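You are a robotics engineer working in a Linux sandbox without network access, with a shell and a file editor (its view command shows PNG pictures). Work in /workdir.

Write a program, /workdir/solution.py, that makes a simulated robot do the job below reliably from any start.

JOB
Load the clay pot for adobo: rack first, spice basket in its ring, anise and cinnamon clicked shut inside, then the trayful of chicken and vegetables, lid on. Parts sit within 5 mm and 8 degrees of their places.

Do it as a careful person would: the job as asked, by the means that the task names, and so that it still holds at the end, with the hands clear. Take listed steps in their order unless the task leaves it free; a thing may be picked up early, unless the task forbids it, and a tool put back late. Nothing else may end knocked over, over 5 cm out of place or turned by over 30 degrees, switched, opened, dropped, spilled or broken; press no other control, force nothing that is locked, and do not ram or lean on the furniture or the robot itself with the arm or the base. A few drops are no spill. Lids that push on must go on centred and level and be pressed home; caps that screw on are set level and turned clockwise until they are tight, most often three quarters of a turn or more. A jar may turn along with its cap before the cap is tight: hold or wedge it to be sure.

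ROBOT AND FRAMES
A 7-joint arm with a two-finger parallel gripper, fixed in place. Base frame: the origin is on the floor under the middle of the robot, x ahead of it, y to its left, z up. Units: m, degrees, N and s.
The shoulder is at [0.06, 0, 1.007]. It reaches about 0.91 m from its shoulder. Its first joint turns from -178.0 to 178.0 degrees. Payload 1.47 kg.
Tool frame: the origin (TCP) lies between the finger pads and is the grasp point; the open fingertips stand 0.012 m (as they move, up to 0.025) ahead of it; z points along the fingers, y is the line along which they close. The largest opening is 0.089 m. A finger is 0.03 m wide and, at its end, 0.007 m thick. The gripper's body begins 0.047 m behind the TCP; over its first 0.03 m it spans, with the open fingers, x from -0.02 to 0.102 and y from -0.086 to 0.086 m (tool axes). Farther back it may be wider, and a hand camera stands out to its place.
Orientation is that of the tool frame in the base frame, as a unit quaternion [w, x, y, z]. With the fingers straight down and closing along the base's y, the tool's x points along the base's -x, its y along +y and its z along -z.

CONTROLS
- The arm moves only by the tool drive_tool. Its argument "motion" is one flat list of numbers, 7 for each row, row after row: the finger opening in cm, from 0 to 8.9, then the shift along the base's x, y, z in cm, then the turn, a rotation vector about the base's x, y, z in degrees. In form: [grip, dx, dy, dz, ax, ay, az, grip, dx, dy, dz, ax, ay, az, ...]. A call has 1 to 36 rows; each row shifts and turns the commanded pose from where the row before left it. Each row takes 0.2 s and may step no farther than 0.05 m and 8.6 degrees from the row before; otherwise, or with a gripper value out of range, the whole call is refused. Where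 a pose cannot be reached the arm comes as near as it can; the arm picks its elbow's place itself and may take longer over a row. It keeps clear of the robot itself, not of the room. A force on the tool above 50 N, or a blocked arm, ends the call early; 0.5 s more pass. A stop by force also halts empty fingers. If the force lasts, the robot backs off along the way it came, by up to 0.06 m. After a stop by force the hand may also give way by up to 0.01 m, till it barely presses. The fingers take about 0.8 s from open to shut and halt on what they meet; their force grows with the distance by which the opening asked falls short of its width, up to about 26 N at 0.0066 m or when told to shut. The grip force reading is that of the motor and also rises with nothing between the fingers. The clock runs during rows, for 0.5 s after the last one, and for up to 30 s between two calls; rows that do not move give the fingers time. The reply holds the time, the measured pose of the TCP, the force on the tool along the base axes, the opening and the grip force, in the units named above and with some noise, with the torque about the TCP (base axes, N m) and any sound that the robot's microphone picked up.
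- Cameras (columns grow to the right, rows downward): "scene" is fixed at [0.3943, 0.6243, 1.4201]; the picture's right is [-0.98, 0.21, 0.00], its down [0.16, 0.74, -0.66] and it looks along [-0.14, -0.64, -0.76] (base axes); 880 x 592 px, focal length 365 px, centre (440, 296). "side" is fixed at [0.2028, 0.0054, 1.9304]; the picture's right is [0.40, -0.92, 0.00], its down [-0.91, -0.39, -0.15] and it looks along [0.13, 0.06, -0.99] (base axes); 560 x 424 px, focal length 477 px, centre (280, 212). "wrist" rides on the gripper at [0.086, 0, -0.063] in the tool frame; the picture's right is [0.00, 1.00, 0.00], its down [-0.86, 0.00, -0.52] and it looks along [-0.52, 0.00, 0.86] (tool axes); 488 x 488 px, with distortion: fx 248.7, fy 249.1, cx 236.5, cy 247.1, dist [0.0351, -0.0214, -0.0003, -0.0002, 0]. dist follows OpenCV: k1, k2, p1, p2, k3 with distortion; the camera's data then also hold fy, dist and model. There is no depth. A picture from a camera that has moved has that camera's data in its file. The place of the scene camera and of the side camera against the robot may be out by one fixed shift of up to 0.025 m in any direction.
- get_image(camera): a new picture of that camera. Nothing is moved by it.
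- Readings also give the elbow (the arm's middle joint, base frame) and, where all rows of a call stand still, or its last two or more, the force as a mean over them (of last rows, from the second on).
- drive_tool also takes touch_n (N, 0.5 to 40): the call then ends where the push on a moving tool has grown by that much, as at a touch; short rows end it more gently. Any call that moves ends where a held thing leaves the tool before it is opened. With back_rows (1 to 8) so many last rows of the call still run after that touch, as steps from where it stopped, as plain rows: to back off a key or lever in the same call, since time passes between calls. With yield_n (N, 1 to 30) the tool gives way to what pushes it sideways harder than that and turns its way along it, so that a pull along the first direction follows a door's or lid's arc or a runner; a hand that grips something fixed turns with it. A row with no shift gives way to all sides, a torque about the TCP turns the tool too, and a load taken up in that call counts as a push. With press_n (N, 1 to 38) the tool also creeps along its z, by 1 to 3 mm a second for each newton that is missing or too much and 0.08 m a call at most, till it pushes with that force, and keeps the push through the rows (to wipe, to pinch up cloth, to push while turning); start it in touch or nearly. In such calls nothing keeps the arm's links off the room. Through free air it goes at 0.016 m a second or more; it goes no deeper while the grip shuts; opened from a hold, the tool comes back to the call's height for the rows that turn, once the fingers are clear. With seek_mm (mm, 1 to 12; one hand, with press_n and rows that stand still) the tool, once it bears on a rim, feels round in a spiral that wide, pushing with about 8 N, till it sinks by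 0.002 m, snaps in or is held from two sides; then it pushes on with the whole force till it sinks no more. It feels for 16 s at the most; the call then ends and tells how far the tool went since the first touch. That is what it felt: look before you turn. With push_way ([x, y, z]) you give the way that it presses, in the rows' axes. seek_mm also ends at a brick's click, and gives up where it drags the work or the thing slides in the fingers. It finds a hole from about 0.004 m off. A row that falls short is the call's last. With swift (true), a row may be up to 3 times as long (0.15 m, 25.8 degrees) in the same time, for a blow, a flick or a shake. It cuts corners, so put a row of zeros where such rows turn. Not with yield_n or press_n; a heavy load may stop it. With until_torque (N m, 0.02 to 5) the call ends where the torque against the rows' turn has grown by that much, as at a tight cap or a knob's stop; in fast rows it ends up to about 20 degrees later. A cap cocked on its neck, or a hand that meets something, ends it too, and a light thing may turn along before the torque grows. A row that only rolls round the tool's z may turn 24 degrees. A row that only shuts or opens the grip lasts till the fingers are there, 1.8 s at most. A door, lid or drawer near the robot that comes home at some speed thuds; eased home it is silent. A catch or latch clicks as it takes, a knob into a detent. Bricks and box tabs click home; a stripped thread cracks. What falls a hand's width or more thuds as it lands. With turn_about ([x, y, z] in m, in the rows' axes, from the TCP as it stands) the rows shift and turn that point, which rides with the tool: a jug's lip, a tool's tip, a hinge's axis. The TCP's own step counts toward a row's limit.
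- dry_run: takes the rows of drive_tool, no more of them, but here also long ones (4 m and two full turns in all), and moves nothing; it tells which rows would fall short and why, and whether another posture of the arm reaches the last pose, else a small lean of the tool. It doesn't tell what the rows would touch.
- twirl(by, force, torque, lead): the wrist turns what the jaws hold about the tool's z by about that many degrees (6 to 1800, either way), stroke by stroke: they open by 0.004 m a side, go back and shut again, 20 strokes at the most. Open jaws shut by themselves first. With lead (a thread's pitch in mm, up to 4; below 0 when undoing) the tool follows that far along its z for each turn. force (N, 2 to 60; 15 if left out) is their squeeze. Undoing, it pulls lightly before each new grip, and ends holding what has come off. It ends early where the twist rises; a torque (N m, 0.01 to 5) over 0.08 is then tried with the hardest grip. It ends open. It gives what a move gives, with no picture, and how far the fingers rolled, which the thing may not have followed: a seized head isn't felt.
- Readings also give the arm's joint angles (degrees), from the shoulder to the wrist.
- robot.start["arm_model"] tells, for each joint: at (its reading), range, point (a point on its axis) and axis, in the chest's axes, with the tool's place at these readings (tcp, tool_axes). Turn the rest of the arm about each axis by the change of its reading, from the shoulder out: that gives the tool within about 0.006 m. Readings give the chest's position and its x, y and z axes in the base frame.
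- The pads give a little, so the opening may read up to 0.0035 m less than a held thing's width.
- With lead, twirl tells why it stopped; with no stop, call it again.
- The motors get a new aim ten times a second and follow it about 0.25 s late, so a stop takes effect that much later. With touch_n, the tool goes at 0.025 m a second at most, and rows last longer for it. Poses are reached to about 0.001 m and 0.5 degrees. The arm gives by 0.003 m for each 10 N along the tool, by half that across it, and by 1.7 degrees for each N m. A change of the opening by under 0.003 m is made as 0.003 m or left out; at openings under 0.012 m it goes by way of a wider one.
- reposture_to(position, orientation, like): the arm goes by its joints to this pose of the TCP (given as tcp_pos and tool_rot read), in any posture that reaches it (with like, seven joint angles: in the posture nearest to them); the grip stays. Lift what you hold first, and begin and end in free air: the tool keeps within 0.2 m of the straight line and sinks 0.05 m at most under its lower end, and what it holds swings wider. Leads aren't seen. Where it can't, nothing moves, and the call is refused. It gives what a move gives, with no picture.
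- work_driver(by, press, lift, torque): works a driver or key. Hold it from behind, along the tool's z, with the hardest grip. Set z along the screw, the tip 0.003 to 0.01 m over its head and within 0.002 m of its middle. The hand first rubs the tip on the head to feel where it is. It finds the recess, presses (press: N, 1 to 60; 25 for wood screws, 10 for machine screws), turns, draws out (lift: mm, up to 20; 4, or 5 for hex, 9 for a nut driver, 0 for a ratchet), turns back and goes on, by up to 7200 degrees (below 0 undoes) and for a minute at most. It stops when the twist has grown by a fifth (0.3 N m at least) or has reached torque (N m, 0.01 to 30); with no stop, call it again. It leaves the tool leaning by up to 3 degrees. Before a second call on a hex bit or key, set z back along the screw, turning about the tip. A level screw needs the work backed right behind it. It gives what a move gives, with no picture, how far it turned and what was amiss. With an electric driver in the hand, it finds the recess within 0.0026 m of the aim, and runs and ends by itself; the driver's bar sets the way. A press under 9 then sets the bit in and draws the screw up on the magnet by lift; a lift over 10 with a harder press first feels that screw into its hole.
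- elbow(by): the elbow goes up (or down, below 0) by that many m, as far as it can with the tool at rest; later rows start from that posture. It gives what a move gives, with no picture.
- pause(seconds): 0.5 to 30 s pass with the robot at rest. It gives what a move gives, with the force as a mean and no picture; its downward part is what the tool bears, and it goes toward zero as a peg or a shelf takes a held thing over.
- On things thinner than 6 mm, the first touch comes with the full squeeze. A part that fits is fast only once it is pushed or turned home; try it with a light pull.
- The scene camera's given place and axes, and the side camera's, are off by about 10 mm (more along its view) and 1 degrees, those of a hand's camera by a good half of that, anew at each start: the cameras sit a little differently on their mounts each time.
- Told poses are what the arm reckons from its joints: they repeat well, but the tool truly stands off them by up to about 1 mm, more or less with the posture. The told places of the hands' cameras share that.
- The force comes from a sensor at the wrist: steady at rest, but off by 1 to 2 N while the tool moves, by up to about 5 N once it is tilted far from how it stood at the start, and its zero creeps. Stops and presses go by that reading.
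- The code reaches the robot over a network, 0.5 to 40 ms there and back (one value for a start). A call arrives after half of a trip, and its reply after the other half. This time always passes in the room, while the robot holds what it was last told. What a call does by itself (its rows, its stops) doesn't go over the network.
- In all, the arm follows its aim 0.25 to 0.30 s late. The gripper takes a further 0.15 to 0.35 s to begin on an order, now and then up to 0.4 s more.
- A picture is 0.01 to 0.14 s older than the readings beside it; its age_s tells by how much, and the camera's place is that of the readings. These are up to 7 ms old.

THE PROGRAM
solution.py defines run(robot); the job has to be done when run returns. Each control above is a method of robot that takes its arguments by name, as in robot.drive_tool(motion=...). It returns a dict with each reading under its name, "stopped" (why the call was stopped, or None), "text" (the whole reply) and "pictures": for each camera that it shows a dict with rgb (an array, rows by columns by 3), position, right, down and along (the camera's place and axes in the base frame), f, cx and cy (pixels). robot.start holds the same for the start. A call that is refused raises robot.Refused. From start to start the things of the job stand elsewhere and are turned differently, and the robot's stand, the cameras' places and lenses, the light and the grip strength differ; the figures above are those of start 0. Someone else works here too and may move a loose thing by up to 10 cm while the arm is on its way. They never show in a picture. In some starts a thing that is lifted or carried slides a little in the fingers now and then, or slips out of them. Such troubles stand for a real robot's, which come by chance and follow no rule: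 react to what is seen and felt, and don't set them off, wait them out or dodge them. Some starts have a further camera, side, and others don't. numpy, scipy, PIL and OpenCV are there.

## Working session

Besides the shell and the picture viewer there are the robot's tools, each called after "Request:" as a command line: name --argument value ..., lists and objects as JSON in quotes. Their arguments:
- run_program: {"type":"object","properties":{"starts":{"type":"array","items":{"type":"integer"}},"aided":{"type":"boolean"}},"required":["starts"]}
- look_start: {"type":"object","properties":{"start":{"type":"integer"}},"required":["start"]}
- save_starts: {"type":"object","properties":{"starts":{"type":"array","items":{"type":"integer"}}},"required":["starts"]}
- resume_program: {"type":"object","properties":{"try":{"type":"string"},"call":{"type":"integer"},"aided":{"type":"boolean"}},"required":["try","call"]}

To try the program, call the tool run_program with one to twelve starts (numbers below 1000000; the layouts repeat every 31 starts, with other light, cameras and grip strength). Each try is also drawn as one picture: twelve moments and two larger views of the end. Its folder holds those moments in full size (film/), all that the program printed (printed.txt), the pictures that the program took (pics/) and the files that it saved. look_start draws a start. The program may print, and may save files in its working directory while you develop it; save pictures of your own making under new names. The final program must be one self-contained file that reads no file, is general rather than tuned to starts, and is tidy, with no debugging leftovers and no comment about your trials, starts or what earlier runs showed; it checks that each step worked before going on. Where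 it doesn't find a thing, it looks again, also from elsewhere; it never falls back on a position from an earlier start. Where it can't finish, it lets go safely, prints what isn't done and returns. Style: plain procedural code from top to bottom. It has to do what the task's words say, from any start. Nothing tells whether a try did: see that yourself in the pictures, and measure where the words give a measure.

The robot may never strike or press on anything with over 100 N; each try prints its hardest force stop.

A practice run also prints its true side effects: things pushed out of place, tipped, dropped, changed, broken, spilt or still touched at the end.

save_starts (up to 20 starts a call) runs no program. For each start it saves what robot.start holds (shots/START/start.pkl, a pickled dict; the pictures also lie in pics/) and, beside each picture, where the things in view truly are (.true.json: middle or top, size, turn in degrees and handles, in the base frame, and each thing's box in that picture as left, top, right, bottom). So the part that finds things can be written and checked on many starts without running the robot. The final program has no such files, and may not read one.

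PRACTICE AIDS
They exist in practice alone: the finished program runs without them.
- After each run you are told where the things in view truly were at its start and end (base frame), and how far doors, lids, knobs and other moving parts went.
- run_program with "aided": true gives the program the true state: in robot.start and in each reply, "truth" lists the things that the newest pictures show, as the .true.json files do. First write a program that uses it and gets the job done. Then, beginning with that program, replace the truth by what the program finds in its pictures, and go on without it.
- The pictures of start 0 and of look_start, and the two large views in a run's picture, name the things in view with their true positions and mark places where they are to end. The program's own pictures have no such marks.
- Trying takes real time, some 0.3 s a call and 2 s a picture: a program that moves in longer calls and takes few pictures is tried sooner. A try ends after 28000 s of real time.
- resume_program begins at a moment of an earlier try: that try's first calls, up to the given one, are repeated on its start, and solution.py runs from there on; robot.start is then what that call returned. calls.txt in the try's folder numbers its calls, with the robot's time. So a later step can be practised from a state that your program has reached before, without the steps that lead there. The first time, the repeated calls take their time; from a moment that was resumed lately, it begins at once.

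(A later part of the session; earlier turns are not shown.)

```bash
cd /workdir && sed -n 400,800p main.py
```

```text
def holding():
    """Whether something is between the pads; a grip that has gone slack is taken up first."""
    if now.reply["width"] < now.opening + 0.0008:
        grip(now.opening - 0.003)
    return now.reply["width"] > now.opening + 0.0008


def swing(point, heading, lean):
    """Go by the joints, into a fresh posture, to a pose in free air or to the nearest that suits the arm."""
    for pull in (0, 0.02, -0.02, 0.04, -0.04, 0.07, -0.07, 0.1, -0.1, 0.15):
        place = point - pull * np.r_[unit(bearing(point)), 0]
        joints = posture(place, heading, lean)
        if joints is not None:
            x, y, z, w = Rotation.from_matrix(hand_axes(heading, lean)).as_quat().tolist()
            try:
                now.reply = now.robot.reposture_to(position=place.tolist(), orientation=[w, x, y, z],
                                                   like=joints.tolist())
            except now.robot.Refused:
                continue
            return move(place, heading, lean)
    return move(point, heading, lean)


def draw_in():
    """Bring the wrist out from under the wall shelf in a straight line, and only then right the arm."""
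    near = at_level(SHOULDER + 0.32 * unit(bearing(tcp())), 0.22)
    move(near, *attitude())
    swing(near, bearing(near), 0)


def in_lane(point):
    """The nearest point that lies well in front of the card."""
    ahead = (point[:2] - now.card) @ unit(now.facing)
    return point - max(0, ahead + 0.10) * np.r_[unit(now.facing), 0]


def travel(point, heading, lean, opening):
    """Bring the empty hand to a pose: straight if that is short and free, else along the lane."""
    rise_to(0.12)
    direct = apart(tcp(), point) < 0.15 and abs(wrap(heading - now.heading)) < 60 and all(
        crowding(hand_gaps(*pose, max(opening, now.opening))) < 25 for pose in waypoints(point, heading, lean, 0.03))
    if not direct:
        rise_to(TRAVEL_LEVEL - 0.02)
        move(in_lane(at_level(tcp(), max(TRAVEL_LEVEL, tcp()[2] - TABLE))))
        if abs(wrap(bearing(point) - bearing(tcp()))) > 65:
            swing(at_level(SHOULDER + 0.36 * unit(now.facing), 0.22), now.facing, 0)
        swing(in_lane(at_level(point, max(TRAVEL_LEVEL, point[2] - TABLE))), heading, lean)
    if abs(opening - now.opening) > 0.003:
        grip(opening)
    if not move(point, heading, lean):
        raise Stuck("the hand met something on its way")


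# ---------------------------------------------------------------- the wrist camera

def look():
    picture = now.robot.get_image(camera="wrist")["pictures"]["wrist"]
    lens = np.array([[picture["f"], 0, picture["cx"]], [0, picture["fy"], picture["cy"]], [0, 0, 1.0]])
    return Record(rgb=picture["rgb"], lens=lens, dist=np.array(picture["dist"], float),
                  position=np.array(picture["position"]),
                  axes=np.array([picture["right"], picture["down"], picture["along"]]).T,
                  tcp=tcp(), tool=tool_axes(), width=now.reply["width"])


def camera_pose(view, mount):
    """The camera's true place and axes, given how it sits on its mount: a shift and a turn."""
    return view.position + view.axes @ mount[:3], view.axes @ spin(mount[3:])


def project(view, points, mount):
    position, axes = camera_pose(view, mount)
    seen = (points - position) @ axes
    flat = seen[..., :2] / np.maximum(seen[..., 2:], 1e-3)
    square = np.minimum((flat ** 2).sum(-1, keepdims=True), 2.5)
    return flat * (1 + view.dist[0] * square + view.dist[1] * square ** 2) * np.diag(view.lens)[:2] + view.lens[:2, 2]


def unhidden(view):
    """A mask of the pixels that the hand does not cover."""
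    mask = np.ones(view.rgb.shape[:2], np.uint8)
    mask[-24:] = 0
    half, tip = view.width / 2, finger_tip(view.width)
    sections = [(0.016, half - 0.001, half + 0.009, tip + 0.001), (0.016, half - 0.001, half + 0.014, tip - 0.012),
                (0.016, half - 0.002, half + 0.018, tip - 0.045), (0.018, 0.004, 0.06 + 0.8 * half, -0.055)]
    for side in (-1, 1):
        for pair in zip(sections, sections[1:]):
            corners = np.array([(way * x, side * y, z) for x, *ys, z in pair for y in ys for way in (-1, 1)])
            pixels = project(view, view.tcp + corners @ view.tool.T, now.mount)
            cv2.fillConvexPoly(mask, cv2.convexHull(pixels.round().astype(np.int32)), 0)
    return mask


def sample(view, points):
    """The picture's colours at a sheet of points, and which of them are in sight."""
    pixels = project(view, points, now.mount).astype(np.float32)
    image = cv2.remap(np.float32(view.rgb), pixels, None, cv2.INTER_CUBIC, borderMode=cv2.BORDER_REPLICATE)
    return np.maximum(image, 0), cv2.remap(unhidden(view), pixels, None, cv2.INTER_NEAREST) > 0


def fingertip_pixels(views, guesses):
    """Where the fingertips' front edges show: the fingers alone stay dark through all the views."""
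    brightest = np.max([cv2.GaussianBlur(view.rgb.mean(2), (0, 0), 0.6) for view in views], axis=0)
    pixels = []
    for left, top in (guesses.round().astype(int) - 70).clip(0):
        patch = brightest[top:top + 170, left:left + 140]
        low, high = np.percentile(patch, 3), np.median(patch[:8])
        _, labels, stats, _ = cv2.connectedComponentsWithStats(np.uint8(patch <= low + 0.3 * (high - low)))
        finger = labels == 1 + stats[1:, cv2.CC_STAT_AREA].argmax()
        row = np.argmax(finger.sum(1) >= 7)
        if not 4 <= row < len(patch) - 2:
            return None
        columns = np.flatnonzero(finger[row + 1])
        beyond = np.median(patch[row - 4:row - 2, columns])
        dark = np.clip((beyond - patch[row - 2:row + 2, columns]) / max(beyond - low, 1), 0, 1)
        pixels.append((left + columns.mean(), top + row + 1.5 - dark.mean(1).sum()))
    return np.array(pixels)


def calibrate(views):
    """Find how the camera sits on its mount from the fingertips and from the pot, seen from all sides."""
    play, sights = np.array([0.006] * 3 + [0.8] * 3 + [0.02] * 2), []
    tips = np.array([(0.015, side * (views[0].width / 2 + 0.004), finger_tip(views[0].width)) for side in (-1, 1)])
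    tips = views[0].tcp + tips @ views[0].tool.T
    tip_pixels = fingertip_pixels(views, project(views[0], tips, np.zeros(6)))
    if tip_pixels is None:
        return False

    def misses(guess):
        mount, pot = guess[:6], at_level(now.pot + guess[6:], POT_MIDDLE)
        return np.concatenate([guess / play, 2 * (project(views[0], tips, mount) - tip_pixels).ravel(),
                               *(project(view, pot, mount) - pixel for view, pixel in sights)])

    now.mount = least_squares(misses, np.zeros(8), x_scale=play).x[:6]
    for view in views:
        pot = match(view, "pot", now.pot, 0.03, 0, 0.001)
        if is_sure(pot) and apart(view.tcp, now.pot) < 0.1:
            sights.append((view, project(view, at_level(pot.at, POT_MIDDLE), now.mount)))
    fit = least_squares(misses, np.zeros(8), x_scale=play, loss="soft_l1", f_scale=2)
    if len(sights) < 4 or fit.cost > 25:
        now.mount = np.zeros(6)
        return False
    now.mount, now.pot = fit.x[:6], now.pot + fit.x[6:]
    return True


def textured_points(views):
    """Points in the room at which the lines of sight to a feature in two views meet."""
    sift, features, points = cv2.SIFT_create(contrastThreshold=0.015), [], [np.zeros((0, 3))]
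    for view in views:
        keys, codes = sift.detectAndCompute(cv2.cvtColor(view.rgb, cv2.COLOR_RGB2GRAY), unhidden(view))
        if len(keys) > 1:
            flat = cv2.undistortPoints(np.array([[key.pt] for key in keys]), view.lens, view.dist)[:, 0]
            place, axes = camera_pose(view, now.mount)
            features.append((place, np.c_[flat, np.ones(len(keys))] @ axes.T, codes))
    for (place_a, lines_a, codes_a), (place_b, lines_b, codes_b) in combinations(features, 2):
        hits = [best for best, runner_up in cv2.BFMatcher().knnMatch(codes_a, codes_b, k=2)
                if best.distance < 0.8 * runner_up.distance]
        a, b = lines_a[[hit.queryIdx for hit in hits]], lines_b[[hit.trainIdx for hit in hits]]
        normal = np.cross(a, b)
        size = np.linalg.norm(normal, axis=1) + 1e-9
        depth = (np.cross(place_b - place_a, b) * normal).sum(1) / size ** 2
        points.append((place_a + depth[:, None] * a)[np.abs(normal @ (place_b - place_a)) < 0.002 * size])
    return np.vstack(points)


# ---------------------------------------------------------------- finding things in a picture

def square_grid(half, pixel):
    steps = np.arange(-round(half / pixel), round(half / pixel) + 1) * pixel
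    return np.dstack(np.meshgrid(steps, steps))


def top_view(view, grid, level, pixel):
    """The picture laid flat on a level: colours, what is in sight, and the run of its edges."""
    image, seen = sample(view, np.dstack([grid, np.full(grid.shape[:2], TABLE + level)]))
    grain = max(1, (view.position[2] - TABLE - level) / view.lens[0, 0] / pixel)
    smooth = cv2.GaussianBlur(np.sqrt(image + 4), (0, 0), 0.8 * grain)
    dx, dy = (cv2.Sobel(smooth, cv2.CV_32F, *order) * grain / 8 for order in ((1, 0), (0, 1)))
    xx, yy, xy = (dx * dx).mean(2), (dy * dy).mean(2), (dx * dy).mean(2)
    weight = seen / (xx + yy + 0.08 ** 2)
    return image, seen, ((xx - yy) * weight, 2 * xy * weight)


def mean_under(values, weights, factor=1):
    kernel = np.float32(factor * weights / weights.sum())
    return cv2.filter2D(np.float32(values), -1, kernel, borderType=cv2.BORDER_CONSTANT)


def edge_match(edges, seen, distance):
    """For each place, how well the edges follow an outline that is given by its distances in pixels."""
    band = np.exp(-0.5 * (distance / 1.2) ** 2)
    ny, nx = np.gradient(distance)
    score = mean_under(edges[0], band, nx * nx - ny * ny) + mean_under(edges[1], band, 2 * nx * ny)
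    return score / np.maximum(mean_under(seen, band), 0.5)


def colour_match(image, seen, kind, pixel):
    logs = np.log(cv2.GaussianBlur(image, (0, 0), 1.2) * 200 / now.white + 2)
    green = logs[..., 1]
    around = cv2.medianBlur(np.uint8(40 * np.where(seen, green, np.median(green))), 2 * round(0.04 / pixel) + 1) / 40
    tones = np.dstack([logs[..., 0] - green, logs[..., 2] - green, green - around])
    return seen * np.max([np.exp(-0.5 * (((tones - mean) / spread) ** 2).sum(2)) for mean, spread in COLOURS[kind]], 0)


def circle_scores(view, kind, grid, stencil, level, pixel):
    scores = []
    for radius, height in CIRCLES[kind]:
        _, seen, edges = top_view(view, grid, level + height, pixel)
        scores.append(np.maximum(edge_match(edges, seen, (np.linalg.norm(stencil, axis=2) - radius) / pixel), 0.02))
    return [np.prod(scores, axis=0) ** (1 / len(scores))]


def outline_scores(view, kind, grid, stencil, level, pixel, turns):
    discs, breadth, height = OUTLINES[kind]
    image, seen, edges = top_view(view, grid, level + height, pixel)
    colour = colour_match(image, seen, kind, pixel)
    scores = []
    for turn in turns:
        distance = star_distance(stencil, turn) if kind == "anise" else outline_distance(stencil, discs, breadth, turn)
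        distance = distance / pixel
        inside, outside = distance < 0, (distance > 1) & (distance < 6)
        filled = mean_under(colour, inside) / np.maximum(mean_under(seen, inside), 0.8)
        scores.append(filled * (0.25 + edge_match(edges, seen, distance)) * (1 - 0.7 * mean_under(colour, outside)))
    return scores


def extent(kind):
    breadth = OUTLINES[kind][1] if kind in OUTLINES else 0
    return max(np.hypot(place, breadth) + radius for place, radius in discs_of(kind))


def odds(view, points, thing):
    """Zero where a thing cannot lie in sight, less than one where it was sought in vain, more near where it fell."""
    flat = np.c_[points.reshape(-1, 2), np.full(points.size // 2, TABLE)]
    by_rim = flat + (view.position - flat) * 0.07 / (view.position[2] - TABLE)
    possible = np.where(apart(flat, now.pot) < 0.101, apart(by_rim, now.pot) < 0.12, apart(by_rim, now.pot) > 0.138)
    possible &= (pot_gaps(by_rim) > 0) & (room_gaps(flat) > 0.015)
    for other in now.things:
        may_overlap = other is thing or other.done and other.kind in CIRCLES or {thing.kind, other.kind} <= set(SPICES)
        if other.at is not None and not may_overlap:
            possible &= distance_from(flat, other) > 0.004
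    places = now.lost[thing.kind]
    weight = 0.8 ** sum(apart(flat, place) < 0.025 for place in places[1:])
    if thing.kind in now.fallen:
        weight = weight * (0.9 + 0.55 * np.exp(-(apart(flat, places[0]) / 0.12) ** 2))
    return (possible * weight).reshape(points.shape[:2])


def match(view, kind, centre, reach, level, pixel, turns=(0,), thing=None):
    """The best match for a kind within reach of a point, at a place where the given thing can lie."""
    stencil = square_grid(extent(kind) + 7 * pixel, pixel)
    grid = centre[:2] + square_grid(reach + max(extent(kind) + 7 * pixel, 0.05), pixel)
    if kind in CIRCLES:
        scores = np.array(circle_scores(view, kind, grid, stencil, level, pixel))
    else:
        scores = np.array(outline_scores(view, kind, grid, stencil, level, pixel, turns))
    scores *= (apart(grid, centre) <= reach) * (odds(view, grid, thing) if thing else 1)
    layer, row, column = np.unravel_index(scores.argmax(), scores.shape)
    near = np.s_[max(row - 3, 0):row + 4, max(column - 3, 0):column + 4]
    weight = np.maximum(scores[layer][near] - 0.9 * scores.max(), 1e-9)
    return Record(kind=kind, at=np.tensordot(weight, grid[near], 2) / weight.sum(), turn=turns[layer],
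                  level=level, score=scores.max())


def find(view, kind, centre, reach, thing=None):
    """Search coarsely for a standing thing, then measure it on the level that it stands on."""
    pixel, turns = 0.001 if extent(kind) < 0.06 else 0.002, np.arange(0, PERIODS.get(kind, 1), 9)
    coarse = pixel if reach < 0.2 else 2 * pixel
    rough = match(view, kind, centre, reach, level_under(kind, centre), coarse, turns, thing)
    turns = rough.turn + np.arange(-8, 9) if kind in PERIODS else (0,)
    return match(view, kind, rough.at, 10 * pixel, level_under(kind, rough.at),
                 pixel / 2 if kind in CIRCLES else pixel, turns, thing)


def best_of(matches):
    return max(matches, key=lambda found: found.score)


def is_sure(found):
    return found.score >= SURE[found.kind]


def update(thing, view, centre, reach, lenient=False):
    """Look for a thing within reach of a point and note where it is; true if it was seen."""
    kinds = {thing.kind, OTHER_LOOKS.get(thing.kind, thing.kind) if thing.kind in now.fallen else thing.kind}
    found = max((find(view, kind, centre, reach, thing) for kind in kinds), key=lambda f: f.score / SURE[f.kind])
    seen = found.score >= SURE[found.kind] * (0.7 if lenient and thing.kind not in CIRCLES else 1)
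    if seen:
        thing.at, thing.turn, thing.level = found.at, found.turn, found.level
    return seen


def lose(thing):
    now.lost[thing.kind].append(thing.at)
    thing.at = None


# ---------------------------------------------------------------- surveying the table

def find_card(views):
    """Fit the leaning card to the textured points; its paper gives the white of this light."""
    points = textured_points(views)
    level = points[:, 2] - TABLE
    points = points[(level > 0.01) & (level < CARD_HEIGHT) & (apart(points, now.pot) < 0.45)]
    fits = []
    for facing in np.arange(0, 360, 0.5):
        feet = points[:, :2] @ unit(facing) - CARD_SLOPE * (points[:, 2] - TABLE)
        support = np.exp(-0.5 * ((feet - feet[:, None]) / 0.003) ** 2).sum(0)
        fits += [(support.max(), facing, feet[support.argmax()])] if len(feet) else []
    support, now.facing, foot = max(fits, default=(0, 0, 0))
    if support < 15:
        return False
    ahead, left = unit(now.facing), unit(now.facing + 90)
    middle = now.pot + (foot - now.pot @ ahead) * ahead
    along, level = np.meshgrid(np.arange(-0.35, 0.351, 0.002), np.arange(0.01, 0.2, 0.004))
    face = np.dstack([middle + along[..., None] * left + CARD_SLOPE * level[..., None] * ahead, TABLE + level])
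    samples = [sample(view, face) for view in views]
    steps = sum((np.clip(np.log(image[:, 4:, 2] + 5) - np.log(image[:, :-4, 2] + 5), -0.3, 0.3)
                 * seen[:, 4:] * seen[:, :-4]).sum(0) for image, seen in samples)
    span = round(2 * CARD_HALF_WIDTH / 0.002)
    aside = along[0, 2 + np.argmax(steps[:-span] - steps[span:])] + CARD_HALF_WIDTH
    now.card = middle + aside * left
    paper = np.vstack([image[seen & (np.abs(along - aside) < 0.2)] for image, seen in samples])
    now.white = np.median(paper[paper.sum(1) > np.percentile(paper.sum(1), 60)], axis=0)
    return True


def find_anywhere(views, kind):
    return best_of(find(view, kind, view.position[:2], 0.5) for view in views)


def survey():
    """Look over the table from above, calibrate the camera round the pot, and find the large things."""
    high, low = [], []
    for bearings, turns in (((55, 15, -25), (0, -100, 100, 150, 40)), ((-45, -5, 35, 75), (-50, 70, -140, 20, -20))):
        for heading in bearings:
            swing(at_level(SHOULDER + 0.46 * unit(heading), 0.39), heading, 31)
            high.append(look())
        pot = find_anywhere(high, "pot")
        if not is_sure(pot):
            continue
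        now.pot = pot.at
        for turn, lean, back, level in zip(turns, (15, 10, 10, 0, 30), (0.04, 0.03, 0.03, 0.01, 0),
                                           (0.22, 0.19, 0.19, 0.19, 0.24)):
            heading = bearing(now.pot) + turn
            swing(at_level(now.pot - back * unit(heading), level), heading, lean)
            low.append(look())
        if calibrate(high + low) and find_card(high + low):
            break
    else:
        raise Stuck("the pot and its card were not found")
    now.trays = [tray for tray in (find_anywhere(high, kind) for kind in TRAY_LOADS) if is_sure(tray)]
    for thing in (first("rack"), first("pot lid")):
        found = find_anywhere(high, thing.kind)
        if is_sure(found):
            thing.at = found.at
    for tray in now.trays:
        take_stock(tray)


def check_pot(view):
    """Measure the pot again; what lies in it goes with it if it has been shifted."""
    pot = find(view, "pot", now.pot, 0.12)
    if is_sure(pot):
        for thing in now.things:
            if thing.done and apart(pot.at, now.pot) > 0.005:
                thing.at = thing.at + pot.at - now.pot
        now.pot = pot.at
    return is_sure(pot)


def look_at(point, distance, turn=0):
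    """Take a picture of a point, from as near straight above as the arm and the room allow."""
    options = []
    for heading in bearing(point) + np.arange(-140, 141, 20):
        for lean in range(0, 56, 6):
            axes = hand_axes(heading, lean)
            place = at_level(point, 0.01) - axes @ [0.086 - 0.34 * distance, 0, 0.94 * distance - 0.063]
            cost = abs(lean - 18) + 0.2 * abs(wrap(heading - bearing(point) - turn))
            options.append((cost + 10 * crowding(hand_gaps(place, heading, lean, WIDE_OPEN)), place, heading, lean))
    pose = cheapest(options)
    if pose:
        travel(*pose, WIDE_OPEN)
    return look()


def take_stock(tray):
    """Note where each thing on a tray lies."""
    view = look_at(tray.at, 0.3)
    again = find(view, tray.kind, tray.at, 0.12)
    if is_sure(again):
        tray.at, tray.turn = again.at, again.turn
    stock = [thing for kind in TRAY_LOADS[tray.kind] for thing in now.things if thing.kind == kind and not thing.done]
    for thing in stock:
        thing.at = None
    for thing in stock:
        # Ginger has the colour of a wooden top, so it is first sought well within the tray.
        if thing.kind != "ginger" or not update(thing, view, tray.at, 0.11):
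            update(thing, view, tray.at, 0.16)
```

```bash
cd /workdir && sed -n 800,1170p main.py
```

```text
            update(thing, view, tray.at, 0.16)


def look_for(thing, spot, again):
    """Look round a spot; a second look comes from another side and makes do with a poorer match."""
    return update(thing, look_at(spot, 0.24 + extent(thing.kind), 70 * again), spot, 0.19, lenient=again)


def seek(thing):
    """Look for a lost thing on its tray, which may have been shifted, where it was last, and all over the table."""
    for tray in now.trays:
        if thing.kind in TRAY_LOADS[tray.kind]:
            take_stock(tray)
    last = (now.lost[thing.kind] or [now.pot])[0]
    spots = [last, now.pot] + [now.card + ahead * unit(now.facing) + along * unit(now.facing + 90)
                               for ahead in (-0.16, 0.04) for along in (-0.5, -0.3, 0.3, 0.5)]
    spots.sort(key=lambda spot: apart(spot, last))
    return thing.at is not None or any(look_for(thing, spot, again) for again in (False, True) for spot in spots)


def follow(thing):
    """Look for a thing that has left the hand and is not in its place."""
    point, thing.at = thing.at, None
    now.fallen.add(thing.kind)
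    now.lost[thing.kind] = [point]
    check_pot(look_at(now.pot, 0.33))
    if not look_for(thing, point, False):
        look_for(thing, point, True)


# ---------------------------------------------------------------- picking up

def pad_offset(heading, lean, width, bite):
    """From the TCP to the middle of the pads' lowest part, at the height of the lower fingertip corner."""
    x, back = np.meshgrid(np.linspace(-0.015, 0.015, 13), np.linspace(0, 0.03, 13))
    pad = np.c_[x.ravel(), np.zeros(x.size), finger_tip(width) - back.ravel()] @ hand_axes(heading, lean).T
    low = pad[:, 2].min()
    return np.r_[pad[pad[:, 2] < low + bite, :2].mean(0), low]


def grasp_point(thing, grasp, heading, lean):
    width, _, _, tip, bite, place = grasp
    return at_level(thing.at + place * unit(thing.turn), thing.level + tip) - pad_offset(heading, lean, width, bite)


def plan_grasp(thing, grasp, failed=()):
    """The pose for a grasp, across a long thing, or None; headings that have failed are shunned."""
    if is_long(thing) and grasp[0]:
        headings = [(thing.turn + way + skew, 0.04 * skew ** 2) for way in (0, 180) for skew in range(-24, 25, 8)]
    else:
        headings = [(bearing(thing.at) + turn, 0) for turn in range(-150, 151, 10)]
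    options = []
    for heading, cost in headings:
        cost += 0.02 * abs(wrap(heading - (now.heading if apart(tcp(), thing.at) < 0.1 else bearing(thing.at))))
        cost += sum(max(0, 30 - abs(wrap(2 * (heading - bad)) / 2)) for bad in failed)
        for lean in range(0, 52, 3):
            point = grasp_point(thing, grasp, heading, lean)
            wrist = point - 0.247 * hand_axes(heading, lean)[:, 2]
            gaps = hand_gaps(point, heading, lean, grasp[1], thing, (0, 0.015, 0.03, 0.045, 0.065, 0.09))
            if apart(wrist, SHOULDER) < 0.73 and min(gaps[:2]) > 0:
                options.append((cost + lean + crowding(gaps), point, heading, lean))
    return cheapest(options)


def toward_room(thing):
    """A short shift that takes a thing away from the pot, the trays' rims and its neighbours."""
    def room(way):
        path = np.array([at_level(thing.at + length * unit(way), thing.level) for length in np.linspace(0.01, 0.04, 6)])
        gaps = np.min([room_gaps(path), apart(path, now.pot) - 0.13, thing_gaps(path, thing)], axis=0)
        return 3 * gaps.min() + gaps[-1]

    return np.r_[0.04 * unit(max(range(0, 360, 15), key=room)), 0]


def drag_clear(thing):
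    """Draw a thing that the fingers cannot get round toward open ground, with the shut fingertips on its top."""
    pose, pull = plan_grasp(thing, (0, 0, 0, LEVELS[thing.kind][0], 0.003, 0)), toward_room(thing)
    goal = thing.at + pull[:2]
    lose(thing)
    if pose:
        point, heading, lean = pose
        travel(point + 0.08 * way_up(point), heading, lean, 0)
        if move(point + 0.015 * UP, step=0.004, touch_n=4):
            move(point - 0.015 * UP, step=0.002, touch_n=2)
        move(tcp() + pull - 0.0015 * UP, step=0.004, touch_n=8)
        look_for(thing, goal, False)


def approach(thing, pose, failed, slack):
    """Bring the open fingers round a thing, looking on the way; false if it has moved or they touch down early."""
    width, opening = GRASPS[thing.kind][:2]
    point, heading, lean = pose
    planned, turn, way = thing.at, thing.turn, way_up(point)
    travel(point + 0.10 * way, heading, lean, opening)
    for rise in (0.04, 0):
        if not update(thing, look(), thing.at, 0.015, lenient=True):
            failed.append(heading)
            lose(thing)
            return False
        if apart(thing.at, planned) > slack or is_long(thing) and abs(wrap(2 * (thing.turn - turn))) > 24:
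            return False
        point, unloaded = grasp_point(thing, GRASPS[thing.kind], heading, lean), now.reply["force"][2]
        free = move(point + rise * way, step=0.004, touch_n=6 if rise else 4)
        if tcp()[2] - point[2] - rise > min(slack - 0.005, 0.6 * LEVELS[thing.kind][0]):
            failed.append(heading)
            return False
    push = now.reply["force"][2] - unloaded
    if push > 1 or not free:
        # The fingertips come forward as they close, and would drag what they stand on.
        move(tcp() + (0.0003 * push + finger_tip(width) - finger_tip(opening)) * UP)
    return True


def close_on(thing):
    """Close no harder than the thing needs; true if something of its width is between the pads."""
    width, _, squeeze = GRASPS[thing.kind][:3]
    grip(width - squeeze)
    while now.reply["width"] - now.opening < min(squeeze, 0.006) - 0.0012 and now.opening > max(0, width - 0.012):
        grip(now.opening - 0.003)
    return holding() and abs(now.reply["width"] - width) < (0.004 if thing.kind in CIRCLES else 0.011)


def pick_up(thing, failed, slack):
    """Make one attempt to take hold of a thing; where the fingers find no room, make some for the next."""
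    pose = plan_grasp(thing, GRASPS[thing.kind], failed)
    if thing.kind not in CIRCLES and (pose is None or len(failed) > 1):
        failed.clear()
        drag_clear(thing)
        return False
    if pose is None:
        raise Stuck(f"there is no room for the hand at the {thing.kind}")
    if not approach(thing, pose, failed, slack):
        return False
    if not close_on(thing):
        failed.append(now.heading)
        lose(thing)
        grip(GRASPS[thing.kind][1])
        return False
    now.held, now.taken_from = thing, (tcp(), now.heading, now.lean)
    now.in_hand = (at_level(thing.at, thing.level) - tcp()) @ tool_axes() * [1, 0, 1]
    return True


# ---------------------------------------------------------------- setting down

def held_foot():
    return tcp() + tool_axes() @ now.in_hand


def tcp_for(foot, heading):
    return foot - hand_axes(heading, now.lean) @ now.in_hand


def shift(foot, heading=None, **options):
    """Bring the held thing's foot to a point; true if it got there and is still held."""
    heading = now.heading if heading is None else heading
    return move(tcp_for(foot, heading), heading, now.lean, **options) and holding()


def carry(spot, heading):
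    """Lift the held thing clear of the pot's rim and bring it along the lane to a spot."""
    foot = held_foot()
    return (shift(foot + (TABLE + CARRY_LEVEL - foot[2]) * way_up(foot)) and shift(in_lane(held_foot()))
            and shift(in_lane(at_level(spot, CARRY_LEVEL)), heading) and shift(at_level(spot, CARRY_LEVEL)))


def measure_in_hand(view):
    """See where a round part now sits in the fingers; false if it does not show level there."""
    foot, kind = held_foot(), now.held.kind
    pixel = 0.0005 if extent(kind) < 0.06 else 0.001
    matches = [match(view, kind, foot, 0.02, foot[2] - TABLE - sag, pixel) for sag in np.arange(-0.002, 0.012, 0.001)]
    found = max(matches, key=lambda found: found.score - 10 * abs(TABLE + found.level - foot[2]))
    if found.score < 0.65 * SURE[kind]:
        return False
    now.in_hand = (at_level(found.at, found.level) - tcp()) @ tool_axes()
    return True


def spot_for(thing, view=None):
    """Where a thing belongs: by the pot, or by the rack's ring, which is nudged toward the pot's middle."""
    if thing.kind not in TRAY_LOADS["spice tray"]:
        return now.pot + thing.radius * unit(now.facing + thing.round)
    rack = first("rack")
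    if view is not None:
        found = match(view, "rack edge", rack.at, 0.008, POT_FLOOR, 0.001)
        rack.at = found.at if is_sure(found) else rack.at
    return rack.at + (now.pot - rack.at) * min(0.5, 0.0012 / (apart(now.pot, rack.at) + 1e-9))


def choose_spot(piece):
    """Move a piece's place round the pot as far as it takes to lie clear of what is in there."""
    loaded = [other for other in now.things if other.done and other.kind in FOOD]

    def cost(turn):
        way = now.facing + piece.round + turn
        discs = [(now.pot + piece.radius * unit(way) + place * unit(way + 90), radius)
                 for place, radius in discs_of(piece.kind)]
        return 0.0002 * abs(turn) ** 0.8 + sum(
            max(0, *(radius - distance_from(centre, other) for centre, radius in discs)) for other in loaded)

    piece.round += min(range(-180, 180, 3), key=cost)


def plan_release(thing):
    """The heading and the level of the foot at which the fingers have room to let go."""
    if thing.kind in FOOD:
        choose_spot(thing)
    spot, level = spot_for(thing), LEVELS[thing.kind][2]
    headings = [(way, 0.02 * abs(wrap(way - now.heading))) for way in bearing(spot) + np.arange(-160, 161, 10)]
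    if thing.kind == "drumstick":
        along_wall = now.facing + thing.round + 90 + 180 * (abs(wrap(now.taken_from[1] - thing.turn)) > 90)
        headings = [(along_wall + skew, abs(skew)) for skew in range(-36, 37, 6)]
    options = []
    for heading, turning in headings:
        for drop in np.arange(0, 0.04, 0.004) if thing.kind in FOOD else (0,):
            point = tcp_for(at_level(spot, level + drop), heading)
            gaps = hand_gaps(point, heading, now.lean, now.reply["width"] + 0.01, thing, (0, 0.015, 0.04, 0.09))
            options.append((turning + min(crowding(gaps), 90) + 1000 * drop, point, heading, now.lean))
    pose = cheapest(options)
    if pose is None:
        raise Stuck("the pot is out of reach")
    point, heading, lean = pose
    return heading, (point + hand_axes(heading, lean) @ now.in_hand)[2] - TABLE


def press_down(force, **options):
    send(still(5), press_n=force, push_way=[0, 0, -1], **options)


def seat(thing, spot, level):
    """Lower the held thing by touch; true if it has gone home."""
    if thing.kind not in CIRCLES:
        shift(at_level(spot, level), step=0.003, touch_n=4)
        return holding() and held_foot()[2] - TABLE < level + (0.012 if thing.kind in SPICES else 0.025)
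    now.heard = ""
    touched = not shift(at_level(spot, level - 0.006), step=0.002, touch_n=4)
    if not (touched and holding()):
        return False
    if held_foot()[2] - TABLE > level + 0.003 and thing.kind != "rack":
        press_down(10, seek_mm=5)
    if thing.kind == "basket lid":
        force = 8
        while force < 28 and "snap" not in now.heard and holding():
            force += 10
            press_down(force)
        if "snap" in now.heard and shift(held_foot() + 0.0003 * (force + 9) * UP):
            # Held by its lid, the basket takes the rack along to the very middle of the pot.
            measure_in_hand(look())
            shift(np.r_[now.pot, held_foot()[2]])
            shift(at_level(now.pot, level - 0.006), step=0.002, touch_n=3)
        return "snap" in now.heard
    return holding() and held_foot()[2] - TABLE < level + 0.003


def let_go(clearance):
    """Open by a little and rise clear."""
    now.held.at = held_foot()[:2]
    now.held = None
    grip(max(now.reply["width"], now.opening) + clearance)
    rise_to(0.15)


def put_back():
    """Set the held thing down where it was taken from, or on freer ground beside it if it had fallen there."""
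    point, heading, lean = now.taken_from
    foot = point + hand_axes(heading, lean) @ now.in_hand + toward_room(now.held) * (now.held.kind in now.fallen)
    if carry(foot, heading) and shift(foot + 0.02 * UP):
        shift(foot - 0.015 * UP, step=0.003, touch_n=3)
    let_go(0.016)


def put_in(thing):
    """Carry the held thing to its place in the pot and let go; false if it ends anywhere else."""
    heading, level = plan_release(thing)
    going = carry(spot_for(thing), heading)
    for _ in range(3):
        for next_level in (max(LEVELS[thing.kind][1], level + 0.008), None):
            if going:
                view = look()
                if next_level and thing.kind not in ("rack", "pot lid"):
                    check_pot(view)
                spot = spot_for(thing, view)
                going = thing.kind not in CIRCLES or measure_in_hand(view)
            if going:
                going = shift(np.r_[spot, held_foot()[2]])
            if going and next_level:
                going = shift(at_level(spot, next_level), touch_n=5)
        if going and seat(thing, spot, level):
            let_go(0.016 if thing.kind in CIRCLES else 0.005 if thing.kind == "cinnamon" else 0.008)
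            return True
        going = going and holding() and shift(at_level(held_foot(), CARRY_LEVEL))
    if holding():
        # Something is in the way, so a piece of food is given another place.
        thing.round += 50
        put_back()
    else:
        let_go(0.03)
    return False


def is_in_place(thing):
    """Look into the pot, from other sides if need be, and tell whether the thing lies where it belongs."""
    kind = "knob" if thing.kind == "pot lid" else thing.kind
    for turn in (None, 0, 80):
        if turn is None:
            move(at_level(thing.at - 0.05 * unit(now.heading), 0.17))
            view = look()
        else:
            view = look_at(now.pot, 0.3, turn)
        if thing.kind != "pot lid":
            check_pot(view)
        spot = spot_for(thing, view)
        found = find(view, kind, spot, 0.03 if kind in FOOD else 0.012)
        if found.score > (SURE[kind] if kind in CIRCLES else FAINT):
            thing.at, thing.turn, thing.level = found.at, found.turn, found.level
            if kind not in CIRCLES or apart(found.at, spot) < 0.005:
                return True
    return False


def is_inside(thing, point):
    """Whether a point is within the basket, for a spice, or within the pot, for food."""
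    if thing.kind in SPICES:
        return apart(point, first("basket").at) < 0.02
    return thing.kind in FOOD and apart(point, now.pot) < 0.101


def load(thing):
    """Do one step of the card, and do it again if the thing does not end in its place."""
    failed, released = [], False
    for attempt in range(20):
        if thing.at is None and not seek(thing):
            break
        if is_inside(thing, thing.at):
            return
        if pick_up(thing, failed, 0.008 + 0.004 * attempt):
            released = put_in(thing)
            if released and is_in_place(thing):
                return
            failed.clear()
            follow(thing)
    if not (released and thing.at is None and thing.kind not in CIRCLES):
        raise Stuck(f"the {thing.kind} " + ("was not found" if thing.at is None else "could not be put in"))
    print(f"The {thing.kind} was set down in its place, where it cannot be made out, and shows nowhere else.")
    thing.at, thing.level = spot_for(thing), LEVELS[thing.kind][3]


# ---------------------------------------------------------------- the job

def run(robot):
    now.robot, now.reply, now.opening, now.heard = robot, robot.start, WIDE_OPEN, ""
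    now.mount, now.held, now.trays = np.zeros(6), None, []
    # For each kind: where it was last known to be, and then the places where it was sought in vain.
    now.lost, now.fallen = defaultdict(list), set()
    now.things = [Record(kind=kind, radius=radius, round=degrees, at=None, turn=0, level=0, done=False)
                  for kind, radius, degrees in STEPS]
    try:
        draw_in()
        survey()
        for thing in now.things:
            load(thing)
            thing.done = True
    except (Stuck, robot.Refused) as trouble:
        if now.held is not None:
            put_back()
        print(f"Stopped: {trouble}. Not done:", ", ".join(thing.kind for thing in now.things if not thing.done))
    rise_to(0.22)
```

```bash
cd /workdir && cat harness.py mk.sh sm.sh seg.sh sp.py; ls runs | tail -20; diff main_v5.py main.py | head -300
```

```text
# ======== development harness (not part of the final program)
import pickle as _pk, time as _tm, traceback as _tb
_F = open("notes.txt", "w"); _LOG = []; _D = [0]; _TR = {}
_N = {"rack": "braising rack", "rack edge": "braising rack", "basket": "spice basket", "anise": "large star anise", "cinnamon": "thick cinnamon quill", "basket lid": "spice basket lid",
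      "drumstick": "plump drumstick", "shiitake": "large shiitake cap", "onion": "red onion half", "ginger": "ginger chunk", "garlic": "small garlic head", "pot lid": "clay pot lid", "pot": "clay pot", "knob": "clay pot lid", "upturned onion": "red onion half", "upturned shiitake": "large shiitake cap", "spice tray": "white tray", "food tray": "yellow tray"}
def _p(*a): print(" " * _D[0] + " ".join(str(x) for x in a), file=_F, flush=True)
def _s(x):
    if isinstance(x, Record):
        if hasattr(x, "rgb"): return "view%d" % x.n
        return "<%s %s%s%s>" % (x.kind, None if x.at is None else np.round(x.at, 4), " %d" % x.turn if x.turn else "", " s%.2f" % x.score if hasattr(x, "score") else "")
    if isinstance(x, np.ndarray): return str(np.round(x, 4)) if x.size < 8 else "arr"
    if isinstance(x, (float, np.floating)): return "%.4g" % x
    if isinstance(x, (tuple, list)): return "(" + ",".join(_s(y) for y in x[:5]) + ")" if len(x) < 7 else "(..)"
    return str(x)
def _err(f):
    T = [t for t in _TR.get("last", []) if t["name"] == _N[f.kind]]
    if not T: return ""
    t = min(T, key=lambda t: apart(np.array(t["centre"]), f.at))
    return "err %s dz %.0f tilt %s" % (np.round(1000 * (f.at - t["centre"][:2]), 1), 1000 * (TABLE + f.level - t["foot_top_z"][0]), t["tilt"])
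class _Robot:
    def __init__(s, r): s.r = r; s.start = r.start; s.Refused = r.Refused
    def __getattr__(s, n):
        def call(**k):
            if n == "drive_tool" and _TR.get("drop") and len(k["motion"]) >= 7 * 8:
                _TR["drop"] = False; m = k["motion"]; cut = 7 * max(1, int(_RNG.uniform(0.05, 1.0) * (len(m) // 7 - 2)))
                tail = np.array((m[cut:] + [m[0], 0, 0, 0, 0, 0, 0] * 4)[:28]).reshape(-1, 7); tail[:, 0] = min(8.9, m[0] + 2.5); m = m[:min(cut, 7 * 26)]
                x = s.r.drive_tool(motion=m + tail.ravel().tolist() + [m[0], 0, 0, 0, 0, 0, 0] * 6)
                x = dict(x); x["stopped"] = "INJECTED DROP at %s" % x["tcp_pos"]
            else: x = getattr(s.r, n)(**k)
            if n == "get_image": _TR["last"] = x.get("truth", [])
            if x.get("heard"): _p("HEARD", x["heard"])
            if x["stopped"] and "changed by as much" not in x["stopped"]: _p("STOP", x["stopped"][:230])
            return x
        return call
def _wrap(name, enter):
    f = globals()[name]
    def g(*a, **k):
        if enter: _p(name.upper(), *[_s(x) for x in a]); _D[0] += 1
        try: r = f(*a, **k)
        finally:
            if enter: _D[0] -= 1
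        if name == "look":
            r.n = len(_LOG); e = dict(vars(r)); e["rgb"] = cv2.imencode(".png", r.rgb)[1]; e["truth"] = _TR.get("last"); e["tag"] = " ".join(x.name for x in _tb.extract_stack()[:-1] if x.name not in ("g", "run", "_run", "load", "<module>") and "solution" in x.filename)
            e["things"] = [dict(vars(t)) for t in now.things]; e["held"] = now.held and now.held.kind; e["in_hand"] = getattr(now, "in_hand", None); _LOG.append(e)
            old = _TR.setdefault("old", {})
            for t in e["truth"] or []:
                if t["centre"][2] < 1.3 and t["name"] not in ("plump drumstick", "large shiitake cap"):
                    o = old.get(t["name"])
                    if o and np.linalg.norm(np.subtract(o, t["centre"])) > 0.008 and t["name"] != _TR.get("busy"): _p("MOVED", t["name"], o, t["centre"])
                    old[t["name"]] = t["centre"]
            if now.held:
                _TR["busy"] = _N[now.held.kind]
                T = [t for t in e["truth"] or [] if t["name"] == _N[now.held.kind]]
                if T:
                    t = min(T, key=lambda t: np.linalg.norm(tcp() - t["centre"])); _p("view%d" % r.n, "HELD off", np.round(1000 * (np.r_[t["centre"][:2], t["foot_top_z"][0]] - held_foot()) @ hand_axes(now.heading, 0) * [1, 1, -1]), "tilt", t["tilt"])
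        elif name == "move": x = now.reply; _p("move", *[_s(v) for v in a], k or "", "off", np.round(1000 * (tcp() - a[0]), 1), "F", x["force"], "w", x["width"], np.round(x["joint angles"]).astype(int), x["t"], "" if r else "STOPPED")
        elif name == "find": _p("find", _s(a[0]), _s(a[3]), _s(r), _err(r))
        elif name == "measure_in_hand": _p("in_hand", r, np.round(1000 * now.in_hand, 1), _err(Record(kind=now.held.kind, at=held_foot()[:2], level=held_foot()[2] - TABLE)))
        elif name == "spot_for":
            if len(a) > 1: _p("spot", _s(r), _err(Record(kind="rack" if a[0].kind in TRAY_LOADS["spice tray"] else "pot", at=r, level=0)))
        elif name == "press_down": _p("press", a, k, now.reply["text"].split("\n")[0], "foot %.4f" % (held_foot()[2] - TABLE), [l for l in now.reply["text"].split("\n") if "seek" in l or "felt" in l or "press" in l])
        elif name == "seat": _p("=> seat", r, "foot %.4f" % (held_foot()[2] - TABLE))
        elif name == "calibrate": _p("mount", np.round(now.mount * [1e3, 1e3, 1e3, 1, 1, 1], 1), r, _err(Record(kind="pot", at=now.pot, level=0)))
        elif name == "find_card": _p("card", r, _s(now.card), now.facing, now.white, [(t["centre"], t["yaw"]) for t in _TR.get("last", []) if t["name"] == "leaflet"][:1])
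        elif r is not None: _p("=>", name, *([] if enter else [_s(x) for x in a]), _s(r))
        return r
    globals()[name] = g
for _n in ("load", "approach", "put_in", "seek", "take_stock", "put_back", "is_in_place", "seat", "drag_clear"): _wrap(_n, True)
for _n in ("look", "move", "find", "grip", "close_on", "plan_grasp", "plan_release", "measure_in_hand", "spot_for", "press_down", "calibrate", "find_card"): _wrap(_n, False)
_RNG = np.random.default_rng(); _carry = carry
def carry(spot, heading):
    k = now.held.kind
    if k in _DROP and not getattr(now.held, "dropped", 0) and _RNG.random() < _DROP[k]:
        now.held.dropped = 1
        if not shift(at_level(held_foot(), CARRY_LEVEL)): return False
        _TR["drop"] = True
    try: return _carry(spot, heading)
    finally: _TR["drop"] = False
_run = run
def run(robot):
    t = _tm.process_time()
    try: _run(_Robot(robot))
    finally:
        _p("cpu %.0f" % (_tm.process_time() - t))
        _pk.dump(dict(views=_LOG, now={k: v for k, v in vars(now).items() if k in ("mount", "white", "card", "facing", "pot", "trays")}, start={k: v for k, v in robot.start.items() if k != "pictures"}), open("log.pkl", "wb"))

_load = load
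def load(thing):
    t0 = now.reply["t"]; n0 = len(_LOG); why = "ok"
    try: _load(thing)
    except Stuck as e:
        why = str(e)
        if not _DROP or thing.kind in CIRCLES: raise
        if now.held is not None: put_back()
        thing.at = np.array([5.0, 5.0])
    if thing.kind in now.fallen and (getattr(thing, "dropped", 0) or why != "ok"):
        seen = [t for e in _LOG[n0:] for t in (e["truth"] or []) if t["name"] == _N[thing.kind] and not e["held"]]
        poses = []
        for t in seen:
            q = "%.0f,%.0f,%.0f/t%d/r%.0f" % (*(1000 * np.array(t["centre"])), t["tilt"], 1000 * apart(np.array(t["centre"]), now.pot))
            if not any(np.linalg.norm(np.subtract(t["centre"], c)) < 0.004 for c, _ in poses): poses.append((t["centre"], q))
        _p("OUTCOME", thing.kind, why, "%ds" % (now.reply["t"] - t0), "views %d-%d" % (n0, len(_LOG)), [q for _, q in poses][-4:])
#!/bin/bash
( cat main.py; echo "_DROP = ${1:-{\}}"; cat harness.py ) > solution.py; python3 -m py_compile solution.py
#!/bin/bash
# summary of a run's notes: only the unusual lines
for d in "$@"; do echo "== $d"; grep -E "^mount|^card|^LOAD|False|SEEK|STOP |MOVED|PUT_BACK|HEARD|^cpu|press" runs/$d/notes.txt | python3 -c "
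import sys,re
out=[]
for l in sys.stdin:
    l=l.strip()
    if l.startswith('LOAD'): out.append('|'+l.split('<')[1].split(' [')[0].split(' None')[0]); continue
    if l.startswith('MOVED'):
        z=float(l.split(',')[-1].strip(' ]'))
        if z>0.82: continue
    if l.startswith('card'): l=l[:40]
    out.append(l[:130]+';')
print(' '.join(out))"; cat runs/$d/printed.txt | tail -n 3 | cut -c1-300; done
#!/bin/bash
# seg.sh run n : the n-th LOAD block, key lines only
awk -v n=$2 '/^LOAD/{c++} c==n' runs/$1/notes.txt | grep -E "^LOAD|DRAG|plan_grasp|STOPPED|close_on|SEEK|STOP |put_in|0.015 <|OUTCOME|0.19 <" | sed -E 's/ +/ /g; s/\{.*\}//; s/ w [0-9.]+ \[.*\] [0-9.]+//; s/=> plan_grasp <[^>]*> \([^)]*\)/plan/; s/find view/v/; s/ dz .*//' | cut -c1-110 | head -${3:-30} | tr '\n' ';'; echo; echo
from nl import *
# usage: sp.py run cols scale n n n
r=sys.argv[1]; ns=sys.argv[4:]
sheet([cv2.imread(f"runs/{r}/pics/{int(n):03d}_wrist.png")[...,::-1] for n in ns],int(sys.argv[2]),float(sys.argv[3]),ns)
022_start61
023_start57
023_start59
024_start6
024_start7
024_start8
024_start9
025_start10
025_start11
025_start12
025_start13
026_start14
026_start15
026_start16
026_start17
026_start57
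027_start18
027_start19
027_start20
027_start57
338c338
<     """Of the poses (cost, point, heading, lean), the cheapest that the arm reaches and can rise from."""
---
>     """Of the poses (cost, point, heading, lean), the cheapest that the arm reaches and can rise from, or None."""
342c342
<     raise Stuck("there is no room for the hand")
---
>     return None
505,506c505,506
<     for u, v in guesses.round().astype(int):
<         patch = brightest[v - 32:v + 32, u - 32:u + 32]
---
>     for left, top in (guesses.round().astype(int) - 70).clip(0):
>         patch = brightest[top:top + 170, left:left + 140]
516c516
<         pixels.append((u - 32 + columns.mean(), v - 30.5 + row - dark.mean(1).sum()))
---
>         pixels.append((left + columns.mean(), top + row + 1.5 - dark.mean(1).sum()))
539,541c539,544
<     fit = least_squares(misses, np.zeros(8), x_scale=play, loss="soft_l1", f_scale=2).x
<     now.mount, now.pot = fit[:6], now.pot + fit[6:]
<     return len(sights) >= 4
---
>     fit = least_squares(misses, np.zeros(8), x_scale=play, loss="soft_l1", f_scale=2)
>     if len(sights) < 4 or fit.cost > 25:
>         now.mount = np.zeros(6)
>         return False
>     now.mount, now.pot = fit.x[:6], now.pot + fit.x[6:]
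>     return True
630,633c633,638
< def odds(points, thing):
<     """Zero where a thing cannot lie, less than one where it was sought in vain, and more where it fell."""
<     possible = room_gaps(np.dstack([points, np.full(points.shape[:2], TABLE)])) > 0
<     possible &= np.abs(apart(points, now.pot) - 0.112) > 0.011
---
> def odds(view, points, thing):
>     """Zero where a thing cannot lie in sight, less than one where it was sought in vain, more near where it fell."""
>     flat = np.c_[points.reshape(-1, 2), np.full(points.size // 2, TABLE)]
>     by_rim = flat + (view.position - flat) * 0.07 / (view.position[2] - TABLE)
>     possible = np.where(apart(flat, now.pot) < 0.101, apart(by_rim, now.pot) < 0.12, apart(by_rim, now.pot) > 0.138)
>     possible &= (pot_gaps(by_rim) > 0) & (room_gaps(flat) > 0.015)
637c642
<             possible &= distance_from(points, other) > 0.004
---
>             possible &= distance_from(flat, other) > 0.004
639,640c644,647
<     fell = thing.kind in now.fallen and apart(points, places[0]) < 0.06
<     return possible * 1.35 ** fell * 0.8 ** sum(apart(points, place) < 0.025 for place in places[1:])
---
>     weight = 0.8 ** sum(apart(flat, place) < 0.025 for place in places[1:])
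>     if thing.kind in now.fallen:
>         weight = weight * (0.9 + 0.55 * np.exp(-(apart(flat, places[0]) / 0.12) ** 2))
>     return (possible * weight).reshape(points.shape[:2])
651c658
<     scores *= (apart(grid, centre) <= reach) * (odds(grid, thing) if thing else 1)
---
>     scores *= (apart(grid, centre) <= reach) * (odds(view, grid, thing) if thing else 1)
677c684
< def update(thing, view, centre, reach):
---
> def update(thing, view, centre, reach, lenient=False):
680,681c687,689
<     found = best_of(find(view, kind, centre, reach, thing) for kind in kinds)
<     if is_sure(found):
---
>     found = max((find(view, kind, centre, reach, thing) for kind in kinds), key=lambda f: f.score / SURE[f.kind])
>     seen = found.score >= SURE[found.kind] * (0.7 if lenient and thing.kind not in CIRCLES else 1)
>     if seen:
683c691,696
<     return is_sure(found)
---
>     return seen
> 
> 
> def lose(thing):
>     now.lost[thing.kind].append(thing.at)
>     thing.at = None
769c782,784
<     travel(*cheapest(options), WIDE_OPEN)
---
>     pose = cheapest(options)
>     if pose:
>         travel(*pose, WIDE_OPEN)
788,789c803,805
< def look_for(thing, spot, turn=0):
<     return update(thing, look_at(spot, 0.24 + extent(thing.kind), turn), spot, 0.19)
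---
> def look_for(thing, spot, again):
>     """Look round a spot; a second look comes from another side and makes do with a poorer match."""
>     return update(thing, look_at(spot, 0.24 + extent(thing.kind), 70 * again), spot, 0.19, lenient=again)
801c817,827
<     return thing.at is not None or any(look_for(thing, spot, turn) for turn in (0, 70) for spot in spots)
---
>     return thing.at is not None or any(look_for(thing, spot, again) for again in (False, True) for spot in spots)
> 
> 
> def follow(thing):
>     """Look for a thing that has left the hand and is not in its place."""
>     point, thing.at = thing.at, None
>     now.fallen.add(thing.kind)
>     now.lost[thing.kind] = [point]
>     check_pot(look_at(now.pot, 0.33))
>     if not look_for(thing, point, False):
>         look_for(thing, point, True)
814,815c840,841
< def grasp_point(thing, heading, lean):
<     width, _, _, tip, bite, place = GRASPS[thing.kind]
---
> def grasp_point(thing, grasp, heading, lean):
>     width, _, _, tip, bite, place = grasp
819,821c845,847
< def plan_grasp(thing, failed):
<     """The pose in which to close on a thing; headings that have failed are shunned."""
<     if is_long(thing):
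---
> def plan_grasp(thing, grasp, failed=()):
>     """The pose for a grasp, across a long thing, or None; headings that have failed are shunned."""
>     if is_long(thing) and grasp[0]:
830c856
<             point = grasp_point(thing, heading, lean)
---
>             point = grasp_point(thing, grasp, heading, lean)
832c858
<             gaps = hand_gaps(point, heading, lean, GRASPS[thing.kind][1], thing, (0, 0.015, 0.03, 0.045, 0.065, 0.09))
---
>             gaps = hand_gaps(point, heading, lean, grasp[1], thing, (0, 0.015, 0.03, 0.045, 0.065, 0.09))
838c864,888
< def approach(thing, failed, slack):
---
> def toward_room(thing):
>     """A short shift that takes a thing away from the pot, the trays' rims and its neighbours."""
>     def room(way):
>         path = np.array([at_level(thing.at + length * unit(way), thing.level) for length in np.linspace(0.01, 0.04, 6)])
>         gaps = np.min([room_gaps(path), apart(path, now.pot) - 0.13, thing_gaps(path, thing)], axis=0)
>         return 3 * gaps.min() + gaps[-1]
> 
>     return np.r_[0.04 * unit(max(range(0, 360, 15), key=room)), 0]
> 
> 
> def drag_clear(thing):
>     """Draw a thing that the fingers cannot get round toward open ground, with the shut fingertips on its top."""
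>     pose, pull = plan_grasp(thing, (0, 0, 0, LEVELS[thing.kind][0], 0.003, 0)), toward_room(thing)
>     goal = thing.at + pull[:2]
>     lose(thing)
>     if pose:
>         point, heading, lean = pose
>         travel(point + 0.08 * way_up(point), heading, lean, 0)
>         if move(point + 0.015 * UP, step=0.004, touch_n=4):
>             move(point - 0.015 * UP, step=0.002, touch_n=2)
>         move(tcp() + pull - 0.0015 * UP, step=0.004, touch_n=8)
>         look_for(thing, goal, False)
> 
> 
> def approach(thing, pose, failed, slack):
841,843c891,892
<     point, heading, lean = plan_grasp(thing, failed)
<     planned, turn = thing.at, thing.turn
<     way = way_up(point)
---
>     point, heading, lean = pose
>     planned, turn, way = thing.at, thing.turn, way_up(point)
846c895
<         if not update(thing, look(), thing.at, 0.015):
---
>         if not update(thing, look(), thing.at, 0.015, lenient=True):
848,849c897
<             now.lost[thing.kind].append(thing.at)
<             thing.at = None
---
>             lose(thing)
853c901
<         point, unloaded = grasp_point(thing, heading, lean), now.reply["force"][2]
---
>         point, unloaded = grasp_point(thing, GRASPS[thing.kind], heading, lean), now.reply["force"][2]
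875c923,931
<     if not approach(thing, failed, slack):
---
>     """Make one attempt to take hold of a thing; where the fingers find no room, make some for the next."""
>     pose = plan_grasp(thing, GRASPS[thing.kind], failed)
>     if thing.kind not in CIRCLES and (pose is None or len(failed) > 1):
>         failed.clear()
>         drag_clear(thing)
>         return False
>     if pose is None:
>         raise Stuck(f"there is no room for the hand at the {thing.kind}")
>     if not approach(thing, pose, failed, slack):
879c935
<         now.lost[thing.kind].append(thing.at)
---
>         lose(thing)
962c1018,1021
<     point, heading, lean = cheapest(options)
---
>     pose = cheapest(options)
>     if pose is None:
>         raise Stuck("the pot is out of reach")
>     point, heading, lean = pose
987a1047
>             measure_in_hand(look())
1003c1063
<     """Set the held thing down where it was taken from."""
---
>     """Set the held thing down where it was taken from, or on freer ground beside it if it had fallen there."""
1005c1065
<     foot = point + hand_axes(heading, lean) @ now.in_hand
---
>     foot = point + hand_axes(heading, lean) @ now.in_hand + toward_room(now.held) * (now.held.kind in now.fallen)
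1031a1092,1093
>         # Something is in the way, so a piece of food is given another place.
>         thing.round += 50
1058,1059c1120,1121
< def is_inside(thing, point, food_reach):
<     """Whether a point is within the basket, for a spice, or within reach of the pot's middle, for food."""
---
> def is_inside(thing, point):
>     """Whether a point is within the basket, for a spice, or within the pot, for food."""
1062c1124
<     return thing.kind in FOOD and apart(point, now.pot) < food_reach
---
>     return thing.kind in FOOD and apart(point, now.pot) < 0.101
1067c1129
<     failed = []
---
>     failed, released = [], False
1071c1133
<         if is_inside(thing, thing.at, 0.101):
---
>         if is_inside(thing, thing.at):
1074c1136,1137
<             if put_in(thing) and is_in_place(thing):
---
>             released = put_in(thing)
>             if released and is_in_place(thing):
1076,1082c1139,1141
<             failed, fell_at, thing.at = [], thing.at, None
<             now.fallen.add(thing.kind)
<             now.lost[thing.kind] = [fell_at]
<             check_pot(look_at(now.pot, 0.33))
<             if not look_for(thing, fell_at):
<                 look_for(thing, fell_at, 70)
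<     if thing.kind not in now.fallen or not is_inside(thing, now.lost[thing.kind][0], 0.15):
---
>             failed.clear()
>             follow(thing)
>     if not (released and thing.at is None and thing.kind not in CIRCLES):
1084,1085c1143,1144
<     print(f"The {thing.kind} left the hand over its place and shows nowhere else, so it is taken to be in.")
<     thing.at, thing.level = now.lost[thing.kind][0], LEVELS[thing.kind][3]
---
>     print(f"The {thing.kind} was set down in its place, where it cannot be made out, and shows nowhere else.")
>     thing.at, thing.level = spot_for(thing), LEVELS[thing.kind][3]
```

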